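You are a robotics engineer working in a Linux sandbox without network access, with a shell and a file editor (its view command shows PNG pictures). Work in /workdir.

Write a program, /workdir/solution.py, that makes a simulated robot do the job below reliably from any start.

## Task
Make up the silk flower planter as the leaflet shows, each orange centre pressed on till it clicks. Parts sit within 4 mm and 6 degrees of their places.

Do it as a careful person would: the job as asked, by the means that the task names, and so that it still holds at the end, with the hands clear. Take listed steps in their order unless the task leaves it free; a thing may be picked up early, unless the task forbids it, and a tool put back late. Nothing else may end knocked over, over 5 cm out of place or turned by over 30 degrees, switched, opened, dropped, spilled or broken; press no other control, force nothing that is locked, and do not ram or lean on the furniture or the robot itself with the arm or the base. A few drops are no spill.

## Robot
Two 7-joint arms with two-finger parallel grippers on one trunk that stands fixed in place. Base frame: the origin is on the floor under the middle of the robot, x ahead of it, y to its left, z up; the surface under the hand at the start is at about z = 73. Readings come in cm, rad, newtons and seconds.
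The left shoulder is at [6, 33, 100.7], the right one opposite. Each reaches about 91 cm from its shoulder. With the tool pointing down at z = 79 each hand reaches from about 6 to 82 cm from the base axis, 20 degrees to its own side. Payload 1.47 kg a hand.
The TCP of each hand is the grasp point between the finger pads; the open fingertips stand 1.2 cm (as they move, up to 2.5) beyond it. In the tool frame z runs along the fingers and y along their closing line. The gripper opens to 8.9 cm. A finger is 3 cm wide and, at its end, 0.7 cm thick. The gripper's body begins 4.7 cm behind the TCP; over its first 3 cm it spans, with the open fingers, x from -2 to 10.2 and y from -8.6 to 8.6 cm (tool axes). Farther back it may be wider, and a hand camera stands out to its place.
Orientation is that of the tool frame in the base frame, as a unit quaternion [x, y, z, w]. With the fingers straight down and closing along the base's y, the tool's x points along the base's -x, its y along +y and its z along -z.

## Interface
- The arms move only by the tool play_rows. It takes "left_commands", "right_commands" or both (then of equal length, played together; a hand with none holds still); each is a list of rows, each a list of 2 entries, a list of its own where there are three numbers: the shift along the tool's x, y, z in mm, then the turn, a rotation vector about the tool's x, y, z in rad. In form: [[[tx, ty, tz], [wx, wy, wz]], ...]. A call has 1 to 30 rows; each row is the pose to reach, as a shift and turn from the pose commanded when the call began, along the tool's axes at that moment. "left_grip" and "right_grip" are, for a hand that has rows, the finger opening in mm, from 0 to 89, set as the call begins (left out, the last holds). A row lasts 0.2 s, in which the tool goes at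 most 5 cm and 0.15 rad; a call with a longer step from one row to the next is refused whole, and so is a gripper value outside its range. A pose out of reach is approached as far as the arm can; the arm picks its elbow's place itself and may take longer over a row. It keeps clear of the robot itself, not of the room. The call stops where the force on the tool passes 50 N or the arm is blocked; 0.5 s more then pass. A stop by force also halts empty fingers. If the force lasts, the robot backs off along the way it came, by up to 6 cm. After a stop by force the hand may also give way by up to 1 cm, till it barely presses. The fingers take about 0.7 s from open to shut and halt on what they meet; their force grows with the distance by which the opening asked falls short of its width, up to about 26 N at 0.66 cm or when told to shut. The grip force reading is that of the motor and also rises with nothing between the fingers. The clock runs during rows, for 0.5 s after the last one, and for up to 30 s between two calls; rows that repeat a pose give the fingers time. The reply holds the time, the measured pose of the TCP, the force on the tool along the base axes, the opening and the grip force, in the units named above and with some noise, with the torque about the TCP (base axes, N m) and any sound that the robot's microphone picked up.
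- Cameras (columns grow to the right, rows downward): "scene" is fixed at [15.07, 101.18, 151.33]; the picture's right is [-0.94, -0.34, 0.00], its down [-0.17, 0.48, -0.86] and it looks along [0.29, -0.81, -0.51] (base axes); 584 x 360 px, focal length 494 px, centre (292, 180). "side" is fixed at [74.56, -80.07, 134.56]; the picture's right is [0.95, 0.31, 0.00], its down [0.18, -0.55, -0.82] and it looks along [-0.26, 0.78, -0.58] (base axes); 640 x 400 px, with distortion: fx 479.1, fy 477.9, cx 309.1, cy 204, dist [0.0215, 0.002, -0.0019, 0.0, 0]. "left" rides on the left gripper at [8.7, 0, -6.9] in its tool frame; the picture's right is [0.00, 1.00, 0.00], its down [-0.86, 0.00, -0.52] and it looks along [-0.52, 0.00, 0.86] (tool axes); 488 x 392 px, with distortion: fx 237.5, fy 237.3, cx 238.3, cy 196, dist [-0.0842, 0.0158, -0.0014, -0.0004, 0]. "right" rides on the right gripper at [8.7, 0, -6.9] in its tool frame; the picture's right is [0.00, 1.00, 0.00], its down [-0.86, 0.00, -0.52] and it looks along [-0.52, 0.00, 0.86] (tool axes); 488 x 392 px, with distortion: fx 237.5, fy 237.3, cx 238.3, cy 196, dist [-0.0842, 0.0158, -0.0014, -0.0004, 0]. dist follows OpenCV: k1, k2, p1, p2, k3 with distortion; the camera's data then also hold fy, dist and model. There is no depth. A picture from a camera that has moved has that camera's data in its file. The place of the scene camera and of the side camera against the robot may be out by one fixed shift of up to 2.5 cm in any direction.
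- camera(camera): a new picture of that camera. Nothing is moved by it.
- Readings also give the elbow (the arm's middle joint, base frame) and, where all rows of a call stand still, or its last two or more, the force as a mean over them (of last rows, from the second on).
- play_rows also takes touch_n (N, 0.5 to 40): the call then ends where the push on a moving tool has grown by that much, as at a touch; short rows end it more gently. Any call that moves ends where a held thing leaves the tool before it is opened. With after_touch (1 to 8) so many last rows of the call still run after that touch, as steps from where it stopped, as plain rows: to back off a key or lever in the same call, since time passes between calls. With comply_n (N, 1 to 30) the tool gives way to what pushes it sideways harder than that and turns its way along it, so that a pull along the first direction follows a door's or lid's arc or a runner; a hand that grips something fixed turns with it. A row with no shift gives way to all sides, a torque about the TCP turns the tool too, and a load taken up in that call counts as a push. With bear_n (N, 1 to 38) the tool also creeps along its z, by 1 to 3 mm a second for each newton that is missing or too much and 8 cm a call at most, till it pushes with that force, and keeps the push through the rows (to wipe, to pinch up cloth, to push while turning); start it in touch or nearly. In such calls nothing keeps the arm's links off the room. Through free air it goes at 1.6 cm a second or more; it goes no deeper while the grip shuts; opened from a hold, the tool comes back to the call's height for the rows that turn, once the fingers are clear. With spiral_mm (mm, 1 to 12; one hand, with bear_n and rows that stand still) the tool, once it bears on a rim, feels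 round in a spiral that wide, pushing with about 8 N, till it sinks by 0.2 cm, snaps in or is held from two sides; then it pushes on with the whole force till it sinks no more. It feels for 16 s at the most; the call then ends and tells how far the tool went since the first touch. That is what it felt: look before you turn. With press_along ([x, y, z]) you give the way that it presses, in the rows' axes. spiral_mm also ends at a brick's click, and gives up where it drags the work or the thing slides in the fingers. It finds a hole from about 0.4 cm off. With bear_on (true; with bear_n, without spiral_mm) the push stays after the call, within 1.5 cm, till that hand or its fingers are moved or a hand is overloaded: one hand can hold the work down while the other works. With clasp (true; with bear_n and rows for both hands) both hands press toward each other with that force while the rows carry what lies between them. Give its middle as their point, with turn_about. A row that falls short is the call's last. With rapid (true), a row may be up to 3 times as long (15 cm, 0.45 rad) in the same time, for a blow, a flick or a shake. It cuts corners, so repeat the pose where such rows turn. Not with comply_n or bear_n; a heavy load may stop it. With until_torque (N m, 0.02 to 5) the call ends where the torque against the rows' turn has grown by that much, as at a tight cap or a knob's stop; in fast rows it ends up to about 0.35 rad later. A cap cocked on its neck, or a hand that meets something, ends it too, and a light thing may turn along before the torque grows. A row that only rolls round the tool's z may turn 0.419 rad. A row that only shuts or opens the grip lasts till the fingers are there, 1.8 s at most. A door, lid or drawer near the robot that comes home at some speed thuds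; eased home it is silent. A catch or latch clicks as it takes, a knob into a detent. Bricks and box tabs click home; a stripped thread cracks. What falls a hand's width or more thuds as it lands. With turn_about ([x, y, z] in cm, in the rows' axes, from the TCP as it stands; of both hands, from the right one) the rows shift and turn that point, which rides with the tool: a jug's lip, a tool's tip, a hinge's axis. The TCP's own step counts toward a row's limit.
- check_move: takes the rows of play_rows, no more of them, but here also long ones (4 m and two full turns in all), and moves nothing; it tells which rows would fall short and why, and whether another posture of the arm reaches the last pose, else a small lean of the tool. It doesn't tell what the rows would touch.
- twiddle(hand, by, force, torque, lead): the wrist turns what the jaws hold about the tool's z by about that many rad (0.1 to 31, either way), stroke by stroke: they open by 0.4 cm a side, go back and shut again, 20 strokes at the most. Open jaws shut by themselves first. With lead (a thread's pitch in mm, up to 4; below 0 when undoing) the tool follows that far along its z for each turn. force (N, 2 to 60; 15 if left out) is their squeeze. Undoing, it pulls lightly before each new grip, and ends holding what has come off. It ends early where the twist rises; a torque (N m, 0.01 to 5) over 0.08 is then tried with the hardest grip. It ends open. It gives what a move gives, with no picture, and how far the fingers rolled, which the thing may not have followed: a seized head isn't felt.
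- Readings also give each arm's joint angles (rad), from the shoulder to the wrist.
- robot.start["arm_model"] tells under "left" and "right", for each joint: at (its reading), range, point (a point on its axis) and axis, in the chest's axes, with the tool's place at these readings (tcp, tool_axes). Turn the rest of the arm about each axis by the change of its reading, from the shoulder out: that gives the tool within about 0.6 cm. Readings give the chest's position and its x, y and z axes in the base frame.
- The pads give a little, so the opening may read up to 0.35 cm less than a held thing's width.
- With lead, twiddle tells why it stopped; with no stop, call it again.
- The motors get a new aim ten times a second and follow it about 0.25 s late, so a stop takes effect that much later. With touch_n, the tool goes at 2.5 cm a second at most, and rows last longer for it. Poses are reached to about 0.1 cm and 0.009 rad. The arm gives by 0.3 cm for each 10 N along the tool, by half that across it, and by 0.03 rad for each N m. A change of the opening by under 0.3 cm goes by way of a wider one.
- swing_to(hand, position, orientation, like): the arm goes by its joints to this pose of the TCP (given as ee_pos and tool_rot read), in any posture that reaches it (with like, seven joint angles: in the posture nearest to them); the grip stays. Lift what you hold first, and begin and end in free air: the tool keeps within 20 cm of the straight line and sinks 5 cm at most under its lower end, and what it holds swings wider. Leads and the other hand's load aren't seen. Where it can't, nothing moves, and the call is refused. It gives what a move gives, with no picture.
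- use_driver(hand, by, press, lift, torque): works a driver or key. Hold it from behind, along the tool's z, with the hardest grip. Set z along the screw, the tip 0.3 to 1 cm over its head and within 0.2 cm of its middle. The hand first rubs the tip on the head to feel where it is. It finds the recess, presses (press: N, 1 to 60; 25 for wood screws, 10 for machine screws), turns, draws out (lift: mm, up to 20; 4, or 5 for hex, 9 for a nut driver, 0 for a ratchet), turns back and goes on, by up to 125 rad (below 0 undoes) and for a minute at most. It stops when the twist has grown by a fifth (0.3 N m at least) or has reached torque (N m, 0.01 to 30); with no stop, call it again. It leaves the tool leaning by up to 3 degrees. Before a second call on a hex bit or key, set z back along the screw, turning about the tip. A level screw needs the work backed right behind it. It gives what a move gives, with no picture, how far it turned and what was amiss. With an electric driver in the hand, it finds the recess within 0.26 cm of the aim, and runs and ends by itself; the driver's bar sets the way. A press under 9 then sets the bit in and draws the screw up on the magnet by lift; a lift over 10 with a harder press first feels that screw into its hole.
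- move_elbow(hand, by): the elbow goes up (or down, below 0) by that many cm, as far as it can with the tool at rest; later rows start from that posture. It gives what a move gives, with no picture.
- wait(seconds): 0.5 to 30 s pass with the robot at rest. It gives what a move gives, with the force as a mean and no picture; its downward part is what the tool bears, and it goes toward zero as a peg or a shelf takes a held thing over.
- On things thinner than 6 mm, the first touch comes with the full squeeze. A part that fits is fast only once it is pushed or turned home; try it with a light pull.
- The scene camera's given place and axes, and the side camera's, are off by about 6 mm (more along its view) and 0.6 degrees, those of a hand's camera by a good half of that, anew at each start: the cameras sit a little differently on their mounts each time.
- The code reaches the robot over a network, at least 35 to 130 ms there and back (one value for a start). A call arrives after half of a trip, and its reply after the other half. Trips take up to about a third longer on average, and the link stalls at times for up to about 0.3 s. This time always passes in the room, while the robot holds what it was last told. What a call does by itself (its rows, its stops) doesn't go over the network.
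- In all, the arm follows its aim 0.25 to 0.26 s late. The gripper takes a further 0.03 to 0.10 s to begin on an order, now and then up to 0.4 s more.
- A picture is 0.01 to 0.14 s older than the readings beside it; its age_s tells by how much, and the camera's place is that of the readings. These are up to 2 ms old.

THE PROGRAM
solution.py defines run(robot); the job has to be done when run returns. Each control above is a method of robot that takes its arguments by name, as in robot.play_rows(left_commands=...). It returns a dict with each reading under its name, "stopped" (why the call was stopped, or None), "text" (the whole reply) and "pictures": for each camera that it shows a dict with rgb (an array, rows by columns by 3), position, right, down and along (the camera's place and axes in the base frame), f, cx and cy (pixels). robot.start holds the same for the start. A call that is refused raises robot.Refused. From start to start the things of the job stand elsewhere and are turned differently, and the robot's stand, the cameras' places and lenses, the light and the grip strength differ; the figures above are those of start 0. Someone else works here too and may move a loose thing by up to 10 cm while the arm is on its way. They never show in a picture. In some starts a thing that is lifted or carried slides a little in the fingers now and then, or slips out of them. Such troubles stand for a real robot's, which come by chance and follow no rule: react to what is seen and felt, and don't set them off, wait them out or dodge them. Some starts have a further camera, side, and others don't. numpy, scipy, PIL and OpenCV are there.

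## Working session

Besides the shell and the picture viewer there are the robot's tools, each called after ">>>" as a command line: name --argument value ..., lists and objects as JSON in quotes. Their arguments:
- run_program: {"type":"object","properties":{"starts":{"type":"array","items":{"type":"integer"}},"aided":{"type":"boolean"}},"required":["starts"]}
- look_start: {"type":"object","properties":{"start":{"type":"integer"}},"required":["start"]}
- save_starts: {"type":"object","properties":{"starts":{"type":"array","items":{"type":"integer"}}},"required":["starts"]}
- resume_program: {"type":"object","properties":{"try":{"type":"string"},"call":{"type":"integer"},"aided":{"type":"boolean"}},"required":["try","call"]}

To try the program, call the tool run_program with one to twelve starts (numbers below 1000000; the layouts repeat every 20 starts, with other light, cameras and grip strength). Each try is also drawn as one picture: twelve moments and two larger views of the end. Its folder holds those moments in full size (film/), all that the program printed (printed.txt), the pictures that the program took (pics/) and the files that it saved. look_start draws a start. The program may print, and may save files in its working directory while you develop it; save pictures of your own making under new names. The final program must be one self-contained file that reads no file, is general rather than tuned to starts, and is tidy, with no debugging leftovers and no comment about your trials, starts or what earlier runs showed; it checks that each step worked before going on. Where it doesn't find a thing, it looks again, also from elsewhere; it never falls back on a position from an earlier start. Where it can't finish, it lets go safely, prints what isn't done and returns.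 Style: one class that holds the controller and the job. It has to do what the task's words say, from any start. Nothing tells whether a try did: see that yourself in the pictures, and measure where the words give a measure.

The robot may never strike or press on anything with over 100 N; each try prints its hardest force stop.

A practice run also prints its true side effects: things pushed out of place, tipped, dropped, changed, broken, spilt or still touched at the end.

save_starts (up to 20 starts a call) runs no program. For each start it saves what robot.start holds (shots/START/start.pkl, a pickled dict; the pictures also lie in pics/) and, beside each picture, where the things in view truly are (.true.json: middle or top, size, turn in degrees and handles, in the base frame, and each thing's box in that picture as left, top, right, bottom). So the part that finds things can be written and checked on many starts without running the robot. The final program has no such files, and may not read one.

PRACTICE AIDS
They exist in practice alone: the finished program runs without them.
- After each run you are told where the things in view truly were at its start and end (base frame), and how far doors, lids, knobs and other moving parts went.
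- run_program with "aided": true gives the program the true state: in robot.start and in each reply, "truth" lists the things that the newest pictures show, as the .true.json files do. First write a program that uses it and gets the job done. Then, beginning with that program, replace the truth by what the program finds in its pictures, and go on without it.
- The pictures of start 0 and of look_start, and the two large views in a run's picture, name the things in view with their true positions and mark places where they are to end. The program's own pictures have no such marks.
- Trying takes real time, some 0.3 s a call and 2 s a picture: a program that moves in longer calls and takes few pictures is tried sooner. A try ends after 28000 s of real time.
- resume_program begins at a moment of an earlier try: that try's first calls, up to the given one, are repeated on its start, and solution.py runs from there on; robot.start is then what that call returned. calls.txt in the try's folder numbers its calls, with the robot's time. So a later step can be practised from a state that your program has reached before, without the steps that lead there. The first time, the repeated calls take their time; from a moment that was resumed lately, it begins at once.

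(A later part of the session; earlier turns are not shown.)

```bash
cd /workdir && sed -n 1,520p solution.py
```

```text
"""Makes up the silk flower planter: bow pick, stems, leaf pairs, calyxes, petal cups and centres.

Lengths are in cm and angles in degrees. A hand's pose is [x, y, z, yaw, pitch, roll]: at yaw 0
its camera is on the robot's side, and the pitch leans the fingers away from the camera. A part's
place is the middle of its foot, and its heights count from there.
"""
from collections import Counter
from itertools import product
from types import SimpleNamespace as Record

import cv2
import numpy as np
from scipy import ndimage
from scipy.optimize import least_squares, minimize
from scipy.spatial.transform import Rotation

UP = np.array([0.0, 0.0, 1.0])
SIDE = {"left": 1, "right": -1}
SHOULDER = {hand: np.array([6.0, 33.0 * side, 100.7]) for hand, side in SIDE.items()}
REST = {hand: np.array([34.0, 54.0 * side, 104.0, 55.0 * side, 0.0, 0.0]) for hand, side in SIDE.items()}
REST_JOINTS = (-0.64, -0.43, 0.0, 2.25, 0.0, 1.3, -2.83)  # the elbow up, and the last joint ready for a whole turn
NEAREST, REACH = 21.0, 64.0
CAMERA = np.array([8.7, 0.0, -6.9])
CAMERA_LEAN = 31.1
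FULL_OPENING = 8.9
GRIP_SHIFT = 0.09  # the shut fingers meet this far along the tool's y
PITCHES = (0, 8, -8, 16, -16, 24, -24, 31, -31)
FALLEN_PITCHES = (0, 7, -7, 15, -15, 25, -25, 35, -35, -45, -56)
STEEP = 40  # beyond this pitch the arm needs room from the body, and goes back the way that it came
LOW_WRIST = 55  # beyond this pitch the wrist's joints come down among the things on the table
RELEASE_PITCHES = (-67, 46)  # the ends of the range in which the hand can stand a part on the table

TABLE_Z = 73.0
MAP_ORIGIN = np.array([8.0, -66.0])
MAP_CELL = 0.25
MAP_SHAPE = (381, 529)
MARGINS = (0.25, 0.75, 1.25, 2.0)
SLIM_MARGINS = (0.0, 0.25, 0.5, 1.0)

# Middle hue, half its range and least saturation, in log chroma against the table's colour.
COLOURS = {
    "orange": (67, 9, 0.48), "yellow": (88, 12, 0.3), "green": (148, 42, 0.25),
    "purple": (280, 22, 0.45), "pink": (320, 21, 0.3), "red": (346, 22, 0.4),
}

# The planter's x runs from its front to its back, and its y to the left as seen from the front.
PLANTER_TOP = 4.7
HOLES = {"pink": (0.8, 8.8), "yellow": (0.8, 0.0), "purple": (0.8, -8.8), "bow": (-2.6, -4.4)}
FLOWERS = ("pink", "yellow", "purple")
STEM_TOP, STEM_SHOULDER = 14.5, 11.1
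RACK_FLOOR, RACK_TOP, RACK_PITCH = 0.5, 2.45, 3.8
LEAFLET_SLOPE = 2.0


def revolved(*profile):
    """Corner points of a convex round body with this (radius, height) profile."""
    turn = np.linspace(0, 2 * np.pi, 24, endpoint=False)
    return np.vstack([np.c_[r * np.cos(turn), r * np.sin(turn), np.full(24, z)] for r, z in profile])


def block(half_x, half_y, bottom, top):
    return np.array([(x, y, z) for x in (-half_x, half_x) for y in (-half_y, half_y) for z in (bottom, top)])


def wings(*corners):
    """Two convex pieces along x, made by mirroring these corners in x and y."""
    half = np.array([(x, side * y, z) for x, y, z in corners for side in (1, -1)])
    return [half, half * [-1, 1, 1]]


# In the leaflet's order. shape: the convex pieces that show in the part's colour; bulk: the room
# it takes; level: a height at which it is broad; width: what the fingers read on it; gap: how much
# wider they open; hold: the height that they grip, and low: that of their ends; seat: its foot's
# height over the table when in place, and drop: from how far above that it is let go.
KINDS = {
    "bow": Record(
        shape=[block(0.45, 0.71, 4.7, 5.47)] + wings((0.4, 0.5, 5.1), (0.4, 0.5, 5.35), (3.43, 0.81, 4.67), (3.43, 0.81, 5.76)),
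        bulk=block(3.8, 0.85, 0, 5.7), level=5.2, width=1.6, gap=1.8, hold=5.15, low=4.2, seat=1.5, drop=0.0),
    "stem": Record(
        shape=[revolved((0.45, 0), (0.43, 9.55)), revolved((0.75, 5.1), (0.75, 5.5)), revolved((0.23, 9.5), (0.23, 13))],
        bulk=revolved((0.55, 0), (0.55, 13)), level=8.0, width=0.85, gap=1.5, hold=8.8, low=7.7, seat=1.5, drop=0.0),
    "leaf": Record(
        shape=[revolved((0.84, 0), (0.84, 1.23))] + wings((0.8, 0.4, 0.15), (1.8, 1.22, 0.69), (3.0, 1.12, 1.12), (4.15, 0.1, 1.1)),
        bulk=np.vstack(wings((3.0, 1.2, 0), (3.0, 1.2, 1.4), (4.2, 0.2, 1.4))),
        level=0.8, width=1.8, gap=1.5, hold=0.9, low=0.15, seat=7.1, drop=0.35),
    "calyx": Record(
        shape=[revolved((1.0, 0), (1.45, 0.58), (1.48, 0.84))],
        bulk=revolved((1.65, 0), (1.65, 1.1)), level=0.7, width=3.25, gap=1.4, hold=0.8, low=0.15, seat=11.1, drop=0.0),
    "large": Record(
        shape=[revolved((1.21, 0), (2.44, 0.7), (2.73, 1.48), (2.75, 1.83))],
        bulk=revolved((2.9, 0), (2.9, 2.1)), level=1.4, width=5.65, gap=1.3, hold=1.5, low=0.3, seat=12.1, drop=0.0),
    "small": Record(
        shape=[revolved((1.2, 0), (1.59, 0.6), (1.87, 1.46), (1.89, 1.86))],
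        bulk=revolved((2.05, 0), (2.05, 2.1)), level=1.4, width=4.05, gap=1.3, hold=1.6, low=0.9, seat=12.9, drop=0.5),
    "centre": Record(
        shape=[revolved((0.68, 0), (0.71, 1.97), (0.4, 2.47))],
        bulk=revolved((0.8, 0), (0.8, 2.6)), level=1.3, width=1.6, gap=1.6, hold=2.0, low=1.38, seat=13.8, drop=0.0),
}
WRIST = revolved((10.5, -21.5), (12.0, -24.7), (11.5, -28))
BOW_STICK = revolved((0.43, 0), (0.43, 4.7))
LENGTHS = {"bow": 7.0, "leaf": 8.3}
LYING_TILTS = {"bow": 85, "stem": 87, "leaf": 72, "calyx": 70, "large": 70, "small": 70, "centre": 90}
LOWER_HOLDS = {"stem": (7.2, 3.5)}
PICKS = ("bow", "stem")
SLIP_ONS = ("leaf", "calyx", "large", "small", "centre")
# The top of a hub: its height, and the radii between which the edge of its bore shows.
HUBS = {"leaf": (1.36, 0.3, 0.64), "calyx": (0.94, 0.1, 0.6), "large": (0.72, 0.1, 0.6), "small": (0.75, 0.1, 0.6)}
# The edge of a wing that a finger can push on: its height and its distance from the long axis.
WING_EDGES = {"bow": (5.7, 0.77), "leaf": (1.05, 1.15)}
WANTED = ([("bow", "red", 1), ("stem", "green", 3), ("leaf", "green", 3), ("calyx", "green", 3), ("centre", "orange", 3)]
          + [(kind, colour, 1) for kind in ("large", "small") for colour in FLOWERS])


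def heading(yaw):
    """Level unit vector at this yaw."""
    angle = np.radians(yaw)
    return np.array([np.cos(angle), np.sin(angle), 0.0])


def spin(yaw):
    """Rotation about the vertical."""
    return np.column_stack([heading(yaw), heading(yaw + 90), UP])


def bearing(vector):
    return np.degrees(np.arctan2(vector[..., 1], vector[..., 0]))


def wrapped(angle, period=360):
    return (angle + period / 2) % period - period / 2


def ramp(value, width):
    """Rises from 0 to 1 over this width round zero."""
    return np.clip(value / width + 0.5, 0, 1)


def tool_axes(angles):
    """The tool's axes for a [yaw, pitch, roll], or for a list of them."""
    return Rotation.from_euler("ZYX", np.multiply(angles, [1, -1, 1]), degrees=True).as_matrix() * [-1, 1, -1]


def tool_angles(axes):
    """The [yaw, pitch, roll] for the tool's axes, or for a list of them."""
    return Rotation.from_matrix(axes * [-1, 1, -1]).as_euler("ZYX", degrees=True) * [1, -1, 1]


def upright_pitch(axis):
    """The hand's pitch at which this axis, given in the tool's frame, points up."""
    return np.degrees(np.arctan2(-axis[..., 0], -axis[..., 2]))


def fingertip(opening):
    """How far the fingers' ends stand beyond the TCP."""
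    return np.sqrt(5.5 ** 2 - (opening / 2 - 0.9) ** 2) - 2.974


def gripper_points(opening):
    """Points on the gripper's surface in the tool's frame, and which of them lie on the fingers."""
    def along(*corners):
        return [a + (b - a) * t for a, b in zip(np.array(corners), np.array(corners[1:]))
                for t in np.linspace(0, 1, int(np.linalg.norm(b - a) / 0.8) + 2)]

    def both_sides(outline, half_width):
        return [(x, side * (opening / 2 + y), fingertip(opening) + z)
                for y, z in outline for side in (1, -1) for x in np.linspace(-half_width, half_width, 5)]

    fingers = both_sides(along((0, -3), (0, 0), (0.75, 0), (0.75, -1.3), (1.5, -1.4), (1.5, -3.0)), 1.5)
    rest = both_sides(along((1.5, -3.0), (2.4, -3.5), (5.0, -6.0), (5.0, -8.0)), 1.6)
    rest += [(x, y, z) for x, z in along((-3.75, -8), (-2.2, -3.8), (2.2, -3.8), (3.75, -8)) for y in np.linspace(-5.2, 5.2, 11)]
    rest += [(x, y, z) for x, z in along((4, -11), (7.4, -6.2), (10.9, -6.2), (10.9, -9.7)) for y in (-1.4, 0, 1.4)]
    rest += [(x, y, z) for x, z in along((-3.8, -7.7), (-5.8, -7.7), (-5.8, -12)) for y in (-2.4, -0.8, 0.8, 2.4)]
    rest += list(revolved((5.2, -11), (5.0, -16), (5.0, -21), (6.0, -26)))
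    return np.array(fingers + rest), np.arange(len(fingers) + len(rest)) < len(fingers)


def cells(points):
    """Map indices of points in space."""
    index = np.rint((points[..., :2] - MAP_ORIGIN) / MAP_CELL).astype(int)
    return np.clip(index[..., 0], 0, MAP_SHAPE[0] - 1), np.clip(index[..., 1], 0, MAP_SHAPE[1] - 1)


def raised(pose, height):
    return pose + np.r_[0, 0, height, 0, 0, 0]


class PlanterMaker:
    """Drives the arms, reads the hand cameras and does the job."""

    def __init__(self, robot):
        self.robot = robot
        self.reading = robot.start
        self.mounts = {hand: np.zeros(6) for hand in SIDE}
        self.offsets = {hand: np.zeros(3) for hand in SIDE}
        self.wood = {}
        self.table = TABLE_Z
        self.planter = self.rack = self.clutter = self.bare = None
        self.stains = {}
        self.parts = []
        self.shunned = {hand: [] for hand in SIDE}
        self.held = None
        self.heard = ""
        self.hand = "right"
        self.aim, self.pose = {}, {}
        for hand in SIDE:
            self.aim[hand] = at, axes = self.tool(hand)
            self.pose[hand] = np.r_[at, tool_angles(axes)]

    # ---------------------------------------------------------------- moving

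    def tool(self, hand):
        """The measured place and axes of a hand's TCP."""
        return (np.array(self.reading[hand + "_ee_pos"]) - self.offsets[hand],
                Rotation.from_quat(self.reading[hand + "_tool_rot"]).as_matrix())

    def opening(self):
        return self.reading[self.hand + "_grip_width"]

    def rows(self, poses):
        """The poses as shifts and turns from the commanded pose; the turn grows on past a half turn."""
        at, axes = self.aim[self.hand]
        rows, last = [], np.zeros(3)
        for pose in poses:
            turn = Rotation.from_matrix(axes.T @ tool_axes(pose[3:])).as_rotvec()
            other = turn * (1 - 2 * np.pi / max(np.linalg.norm(turn), 1e-6))
            last = other if np.linalg.norm(other - last) < np.linalg.norm(turn - last) else turn
            rows.append([(10 * (pose[:3] - at) @ axes).tolist(), last.tolist()])
        return rows

    def play(self, poses, opening=None, touch=None):
        """Takes the working hand through the poses, one a row. Returns False if it was stopped."""
        hand = self.hand
        while len(poses):
            count = 30 if np.ptp(np.vstack([self.pose[hand], poses[:30]])[:, 3:], axis=0).sum() < 160 else 20
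            chunk, poses = poses[:count], poses[count:]
            order = {hand + "_commands": self.rows(chunk)}
            if opening is not None:
                order[hand + "_grip"] = 10 * float(opening)
            if touch:
                order["touch_n"] = touch
            self.reading = self.robot.play_rows(**order)
            self.heard += str(self.reading.get("heard") or "")
            if self.reading["stopped"] or self.deviation(chunk[-1]) > 1.0:
                at, axes = self.tool(hand)
                pose = self.nearest_on(np.vstack([self.pose[hand], chunk]), at, axes)
                self.note_pose(pose if self.deviation(pose) < 0.4 else np.r_[at, pose[3:] + wrapped(tool_angles(axes) - pose[3:])])
                return False
            self.note_pose(chunk[-1])
        if not touch:
            self.trim_aim()
        return True

    def note_pose(self, pose):
        """Notes the pose that the working hand is now commanded to hold."""
        self.pose[self.hand], self.aim[self.hand] = pose, (pose[:3], tool_axes(pose[3:]))

    def deviation(self, pose):
        """How far the working hand is from a pose, a turn of five degrees counting as one cm."""
        at, axes = self.tool(self.hand)
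        return max(np.linalg.norm(at - pose[:3]), np.degrees(Rotation.from_matrix(axes.T @ tool_axes(pose[3:])).magnitude()) / 5)

    def trim_aim(self):
        """Takes up some of the drift between the pose thought to be commanded and the readings."""
        (at, axes), (aim_at, aim_axes) = self.tool(self.hand), self.aim[self.hand]
        turn = Rotation.from_matrix(axes @ aim_axes.T).as_rotvec()
        self.aim[self.hand] = aim_at + 0.65 * (at - aim_at), Rotation.from_rotvec(0.3 * turn).as_matrix() @ aim_axes

    @staticmethod
    def nearest_on(course, at, axes):
        """The pose on a course of poses that is nearest to this place and these axes."""
        poses = np.vstack([np.linspace(a, b, 25) for a, b in zip(course, course[1:])])
        turned = np.linalg.norm(tool_axes(poses[:, 3:]) - axes, axis=(1, 2))
        return poses[np.argmin(np.linalg.norm(poses[:, :3] - at, axis=1) + 3 * turned)]

    def steps(self, corners, stride):
        """Rows from the hand's pose through these corners, easing off at the end."""
        poses = [self.pose[self.hand]]
        for corner in corners:
            change = corner - poses[-1]
            count = np.ceil(max(np.linalg.norm(change[:3]) / stride, np.linalg.norm(change[3:]) / 7.5) - 1e-6)
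            poses += list(np.linspace(poses[-1], corner, int(count) + 1)[1:])
        if len(poses) > 1 and stride > 0.5:
            poses.insert(-1, 0.25 * poses[-2] + 0.75 * poses[-1])
        return np.array(poses[1:] + poses[-1:])

    def slide(self, pose, stride=1.5, opening=None, touch=None):
        """Goes straight to a pose near by. Returns False if the hand was stopped."""
        return self.play(self.steps([pose], stride), opening, touch)

    def settle(self, pose):
        """Homes in on a pose in free air."""
        for _ in range(4):
            error = (self.tool(self.hand)[0] - pose[:3]) * [1, 1, 0.4]
            if np.linalg.norm(error) < 0.08 and np.allclose(self.pose[self.hand], pose):
                return
            self.slide(pose, 0.4)

    def set_fingers(self, opening):
        return self.play(np.array([self.pose[self.hand]] * 3), opening)

    def feasible(self, poses, then):
        """Asks the robot whether the working hand can go through these poses and then through some more."""
        rows = self.rows(np.vstack([poses[::-(len(poses) // 24 + 1)][::-1], *then]))
        try:
            return f"{self.hand} hand would fall short" not in self.robot.check_move(**{self.hand + "_commands": rows})
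        except self.robot.Refused:
            return True

    def try_travel(self, goal, opening=None, then=()):
        """Goes to a pose through free air, over the obstacles once they are known. Returns False if it has no way."""
        corners = [goal] if self.clutter is None else self.route(goal, opening)
        poses = self.steps(corners, 3.0 if self.held else 4.0)
        if not corners or not self.feasible(poses, then):
            self.shunned[self.hand].append(goal)
            return False
        course = np.vstack([self.pose[self.hand], poses])
        if not self.play(poses, opening):
            self.set_fingers(None)
            self.check_hold()
            self.shunned[self.hand].append(goal)
            self.retrace(course)
            raise RuntimeError(f"the {self.hand} arm was stopped on its way")
        self.check_hold()
        return True

    def retrace(self, course):
        """Takes the working hand back to the start of a course on which it was stopped."""
        reached = np.linalg.norm((course - self.pose[self.hand]) * [1, 1, 1, 0.2, 0.2, 0.2], axis=1).argmin()
        self.play(self.steps(course[reached::-1], 4.0))

    def travel(self, goal, opening=None, then=()):
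        if not self.try_travel(goal, opening, then):
            raise RuntimeError(f"the {self.hand} arm has no way to {goal[:3].round()}")

    def swivelled(self):
        """Whether the working arm's elbow has wandered so far round that its joints may reach their ends."""
        return abs(self.reading[self.hand + "_joint angles"][2]) > 0.9

    def swing_home(self):
        """Lifts the working hand and swings the arm by its joints into its posture of rest, if need be from higher up."""
        hand = self.hand
        at, axes = REST[hand][:3], tool_axes(REST[hand][3:])
        for height in (102, 105, 108, 111):
            if self.pose[hand][2] < height:
                self.slide(raised(self.pose[hand], height - self.pose[hand][2]), 3.0)
            if self.pose[hand][2] < self.table + 23:
                continue
            try:
                self.reading = self.robot.swing_to(hand=hand, position=(at + self.offsets[hand]).tolist(), like=list(REST_JOINTS),
                                                   orientation=Rotation.from_matrix(axes).as_quat().tolist())
            except self.robot.Refused:
                continue
            at, axes = self.tool(hand) if self.reading["stopped"] else (at, axes)
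            self.note_pose(np.r_[at, tool_angles(axes)])
            return
        raise RuntimeError(f"the {hand} arm has no way to its rest")

    def park(self):
        """Takes the working hand to rest, if need be by way of a pose nearer to its shoulder."""
        hand, pose = self.hand, self.pose[self.hand]
        if not self.try_travel(REST[hand], FULL_OPENING):
            outward = heading(bearing(pose[:3] - SHOULDER[hand]))
            self.try_travel(np.r_[(SHOULDER[hand] + 42 * outward)[:2], 104, pose[3], 0, 0])
            self.swing_home()
        elif self.swivelled():
            self.swing_home()

    def use(self, hand):
        """Makes this the working hand, in a good posture and with the other at rest out of its way."""
        if hand != self.hand or self.swivelled():
            self.park()
        self.hand = hand

    @staticmethod
    def stretch(hand, poses):
        """Distance from the shoulder to the wrist joint at each pose."""
        fingers = tool_axes(poses[..., 3:])[..., 2]
        span = SHOULDER[hand] - poses[..., :3] + 24.7 * fingers
        along = np.sum(span * fingers, axis=-1)
        return np.hypot(along, np.sqrt(np.sum(span * span, axis=-1) - along ** 2) - 7.6)

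    @staticmethod
    def wound(hand, poses):
        """The poses with their yaws put into the one turn that the arm's last joint has."""
        outward = bearing(poses[:, :2] - SHOULDER[hand][:2])
        poses = poses.copy()
        poses[:, 3] = outward + SIDE[hand] * ((SIDE[hand] * (poses[:, 3] - outward)) % 360)
        return poses

    def within_reach(self, hand, poses):
        """Which poses suit the arm's length and last joint, keep off the arm at rest and have not failed before."""
        stretch = self.stretch(hand, poses)
        outward = poses[:, :2] - SHOULDER[hand][:2]
        forearm = np.c_[outward, -0.9 * np.linalg.norm(outward, axis=1)]
        twist = bearing(np.einsum("ni,nij->nj", forearm, tool_axes(poses[:, 3:])))
        able = (stretch < REACH) & (stretch > NEAREST) & (abs(twist) < 165)
        for shunned in self.shunned[hand]:
            able &= np.linalg.norm((poses - shunned) * [1, 1, 0, 0.15, 0.15, 0.15], axis=1) > 2.5
        return able & (SIDE[hand] * poses[:, 1] > -np.interp(poses[:, 0], [30, 50], [16, 30]))

    # ---------------------------------------------------------------- pictures

    def photograph(self):
        """Takes a picture with the working hand's camera and frees it of distortion."""
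        hand = self.hand
        picture = self.robot.camera(camera=hand)["pictures"][hand]
        lens = np.array([[picture["f"], 0, picture["cx"]],
                         [0, picture.get("fy", picture["f"]), picture["cy"]], [0, 0, 1.0]])
        rgb = np.asarray(picture["rgb"], np.float32)
        maps = cv2.initUndistortRectifyMap(lens, np.array(picture.get("dist", [0.0] * 5)), None, lens,
                                           rgb.shape[1::-1], cv2.CV_32FC1)
        rgb = cv2.remap(cv2.GaussianBlur(rgb, (0, 0), 0.6), *maps, cv2.INTER_LINEAR)
        u, _, vt = np.linalg.svd(np.column_stack([picture["right"], picture["down"], picture["along"]]))
        view = Record(hand=hand, log=np.log(rgb + 6), lens=lens, given_axes=u @ vt, masks={},
                      given_origin=np.array(picture["position"], float))
        view.open = self.past_gripper(view, self.opening())
        self.mount(view, self.mounts[hand])
        return view

    def mount(self, view, correction):
        """Sets a picture's camera pose from the given one, the mount's error and the arm's offset."""
        view.origin = view.given_origin + view.given_axes @ correction[:3] - self.offsets[view.hand]
        view.axes = view.given_axes @ Rotation.from_rotvec(correction[3:]).as_matrix()

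    @staticmethod
    def past_gripper(view, opening):
        """Mask of the pixels that the hand's own gripper leaves free."""
        cos, sin = np.cos(np.radians(CAMERA_LEAN)), np.sin(np.radians(CAMERA_LEAN))
        axes = np.array([[0, -cos, -sin], [1, 0, 0], [0, -sin, cos]])
        mask = np.ones(view.log.shape[:2], np.uint8)
        tip, inner = fingertip(opening), opening / 2 - 0.15
        for side in (1, -1):
            for outline in (((0, 0.2), (1.1, 0.2), (1.9, -1.2), (1.9, -4.5), (0, -4.5)),
                            ((0, -3.0), (2.6, -3.0), (5.6, -6.0), (5.6, -8.0), (0, -8.0))):
                corners = np.array([(x, side * (inner + y), tip + z) for y, z in outline for x in (-1.7, 1.7)])
                pixels = (corners - CAMERA) @ axes @ view.lens.T
                cv2.fillConvexPoly(mask, cv2.convexHull((pixels[:, :2] / pixels[:, 2:]).astype(np.int32)), 0)
        mask[int(view.lens[1, 2] + 0.6 * view.lens[1, 1]):] = 0
        return mask.astype(np.float32)

    @staticmethod
    def project(view, points):
        pixels = (points - view.origin) @ view.axes @ view.lens.T
        return pixels[..., :2] / np.maximum(pixels[..., 2:], 1e-3)

    def sample(self, view, image, points):
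        """Values of an image of this view at a two-dimensional array of points in space."""
        pixels = self.project(view, points).astype(np.float32)
        return cv2.remap(image, pixels[..., 0], pixels[..., 1], cv2.INTER_LINEAR)

    def balance(self, views):
        """Takes the commonest colour over the middle of the table as each camera's reference."""
        x, y = np.mgrid[32:70:0.5, -45:45:0.5]
        points = np.dstack([x, y, np.full_like(x, self.table)])
        for hand in {view.hand for view in views}:
            log = np.vstack([self.sample(view, view.log, points)[self.sample(view, view.open, points) == 1]
                             for view in views if view.hand == hand])
            chroma = np.diff(log, axis=1)
            counts, *edges = np.histogram2d(*chroma.T, bins=150, range=[(-1, 0.5), (-1, 0.5)])
            peak = np.unravel_index(ndimage.gaussian_filter(counts, 2.5).argmax(), counts.shape)
            near = np.linalg.norm(chroma - [edges[0][peak[0]], edges[1][peak[1]]], axis=1) < 0.08
            self.wood[hand] = np.median(log[near], axis=0)

    def mask(self, view, colour):
        """How surely each pixel shows this colour, the table or the planter's moss."""
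        if colour not in view.masks:
            log = view.log - self.wood[view.hand]
            a, b = log[..., 0] - log[..., 1], log[..., 1] - log[..., 2]
            hue, strength = np.degrees(np.arctan2(b, a)), np.hypot(a, b)
            if colour == "table":
                warmth = 0.6 * a + 0.8 * b
                mask = (abs(0.6 * b - 0.8 * a) < 0.07) & (warmth > -0.13) & (warmth < 0.25) & (log[..., 1] > -1.0)
                mask = cv2.morphologyEx(mask.astype(np.uint8), cv2.MORPH_OPEN, np.ones((4, 4), np.uint8))
            elif colour == "moss":
                mask = (abs(wrapped(hue - 160)) < 30) & (strength > 0.16) & (strength < 0.38)
            else:
                middle, spread, least = COLOURS[colour]
                if colour == "green":
                    moss = cv2.morphologyEx(self.mask(view, "moss"), cv2.MORPH_OPEN, np.ones((4, 4), np.uint8))
                    least = least + 0.27 * cv2.dilate(moss, np.ones((5, 5), np.uint8))
                mask = ramp(strength - least, 0.25) * ramp(spread - abs(wrapped(hue - middle)), 6)
            view.masks[colour] = (mask * view.open).astype(np.float32)
        return view.masks[colour]

    def votes(self, views, colour, height):
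        """For each cell of the map, in how many views the point at this height shows the colour."""
        total = np.zeros(MAP_SHAPE, np.float32)
        for view in views:
            corner = np.r_[MAP_ORIGIN, self.table + height] - view.origin
            if corner[2] < -2:
                plane = view.lens @ view.axes.T @ np.column_stack([(0, MAP_CELL, 0), (MAP_CELL, 0, 0), corner])
                total += cv2.warpPerspective(self.mask(view, colour), plane, MAP_SHAPE[::-1],
                                             flags=cv2.INTER_LINEAR | cv2.WARP_INVERSE_MAP)
        return total

    def patches(self, views, colour, heights, least, gap=0.0):
        """Map points of each patch, gaps allowed, that shows the colour at all these heights and hardly ever the table."""
        showing = np.ones(MAP_SHAPE, bool)
        for height in heights:
            seen = self.votes(views, colour, height)
            showing &= (seen >= least) & (seen > 3 * self.votes(views, "table", height))
        labels, count = ndimage.label(self.widened(np.uint8(showing), gap / 2), np.ones((3, 3)))
        return [np.argwhere(showing & (labels == label + 1)) * MAP_CELL + MAP_ORIGIN for label in range(count)]

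    def round_middle(self, view, guess, inner, outer, search):
        """Finds the middle of level concentric rings near the guess, and how unround they look."""
        turn = np.linspace(0, 2 * np.pi, 40, endpoint=False)
        rings = np.arange(inner, outer, 0.05)[:, None, None] * np.c_[np.cos(turn), np.sin(turn), 0 * turn]
        if self.sample(view, view.open, guess + rings).mean() < 0.93:
            return guess, np.inf

        def uneven(shift):
            values = self.sample(view, view.log, guess + np.r_[shift, 0] + rings)
            return ((values - values.mean(1, keepdims=True)) / (values.std((0, 1)).mean() + 0.01)).ravel()

        steps = np.arange(-search, search + 0.01, 0.15)
        shift = np.array(min(((x, y) for x in steps for y in steps), key=lambda s: np.mean(uneven(s) ** 2)))
        for _ in range(5):
            slope = np.column_stack([uneven(shift + e) - uneven(shift - e) for e in 0.03 * np.eye(2)]) / 0.06
            shift -= np.clip(np.linalg.lstsq(slope, uneven(shift), rcond=None)[0], -0.1, 0.1)
```

```bash
cd /workdir && ls runs | sed -E 's/.*start([0-9]+).*/\1/' | sort -n | uniq | tr '\n' ' '; echo; ls runs | tail -3; df -h /workdir | tail -1
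```

```text
0 2 11 15 21 42 66 87 112 134 157 178 203 224 245 268 309 329 330 350 351 371 373 393 396 419 424 439 448 465 487 503 507 520 526 542 561 574 592 609 630 653 667 681 700 723 744 768 796 817 838 842 865 886 911 932 954 975 999 1007 1029 1042 1065 1086 1111 1132 1154 1175 1199 1209 1230 1241 1262 1283 1304 1325 1346 1367 1388 1409 1433 1448 1471 1492 1516 1537 1549 1570 1593 1607 1626 1641 1664 1683 1708 1737 1749 1769 1790 1806 1820 1842 1865 1891 1912 1934 1955 1976 2009 2030 2053 2067 2086 2101 2124 2143 2178 2199 2214 2228 
040_start2053
040_start2086
040_start2199
/dev/vda        252G  5.7G   76G   7% /
```

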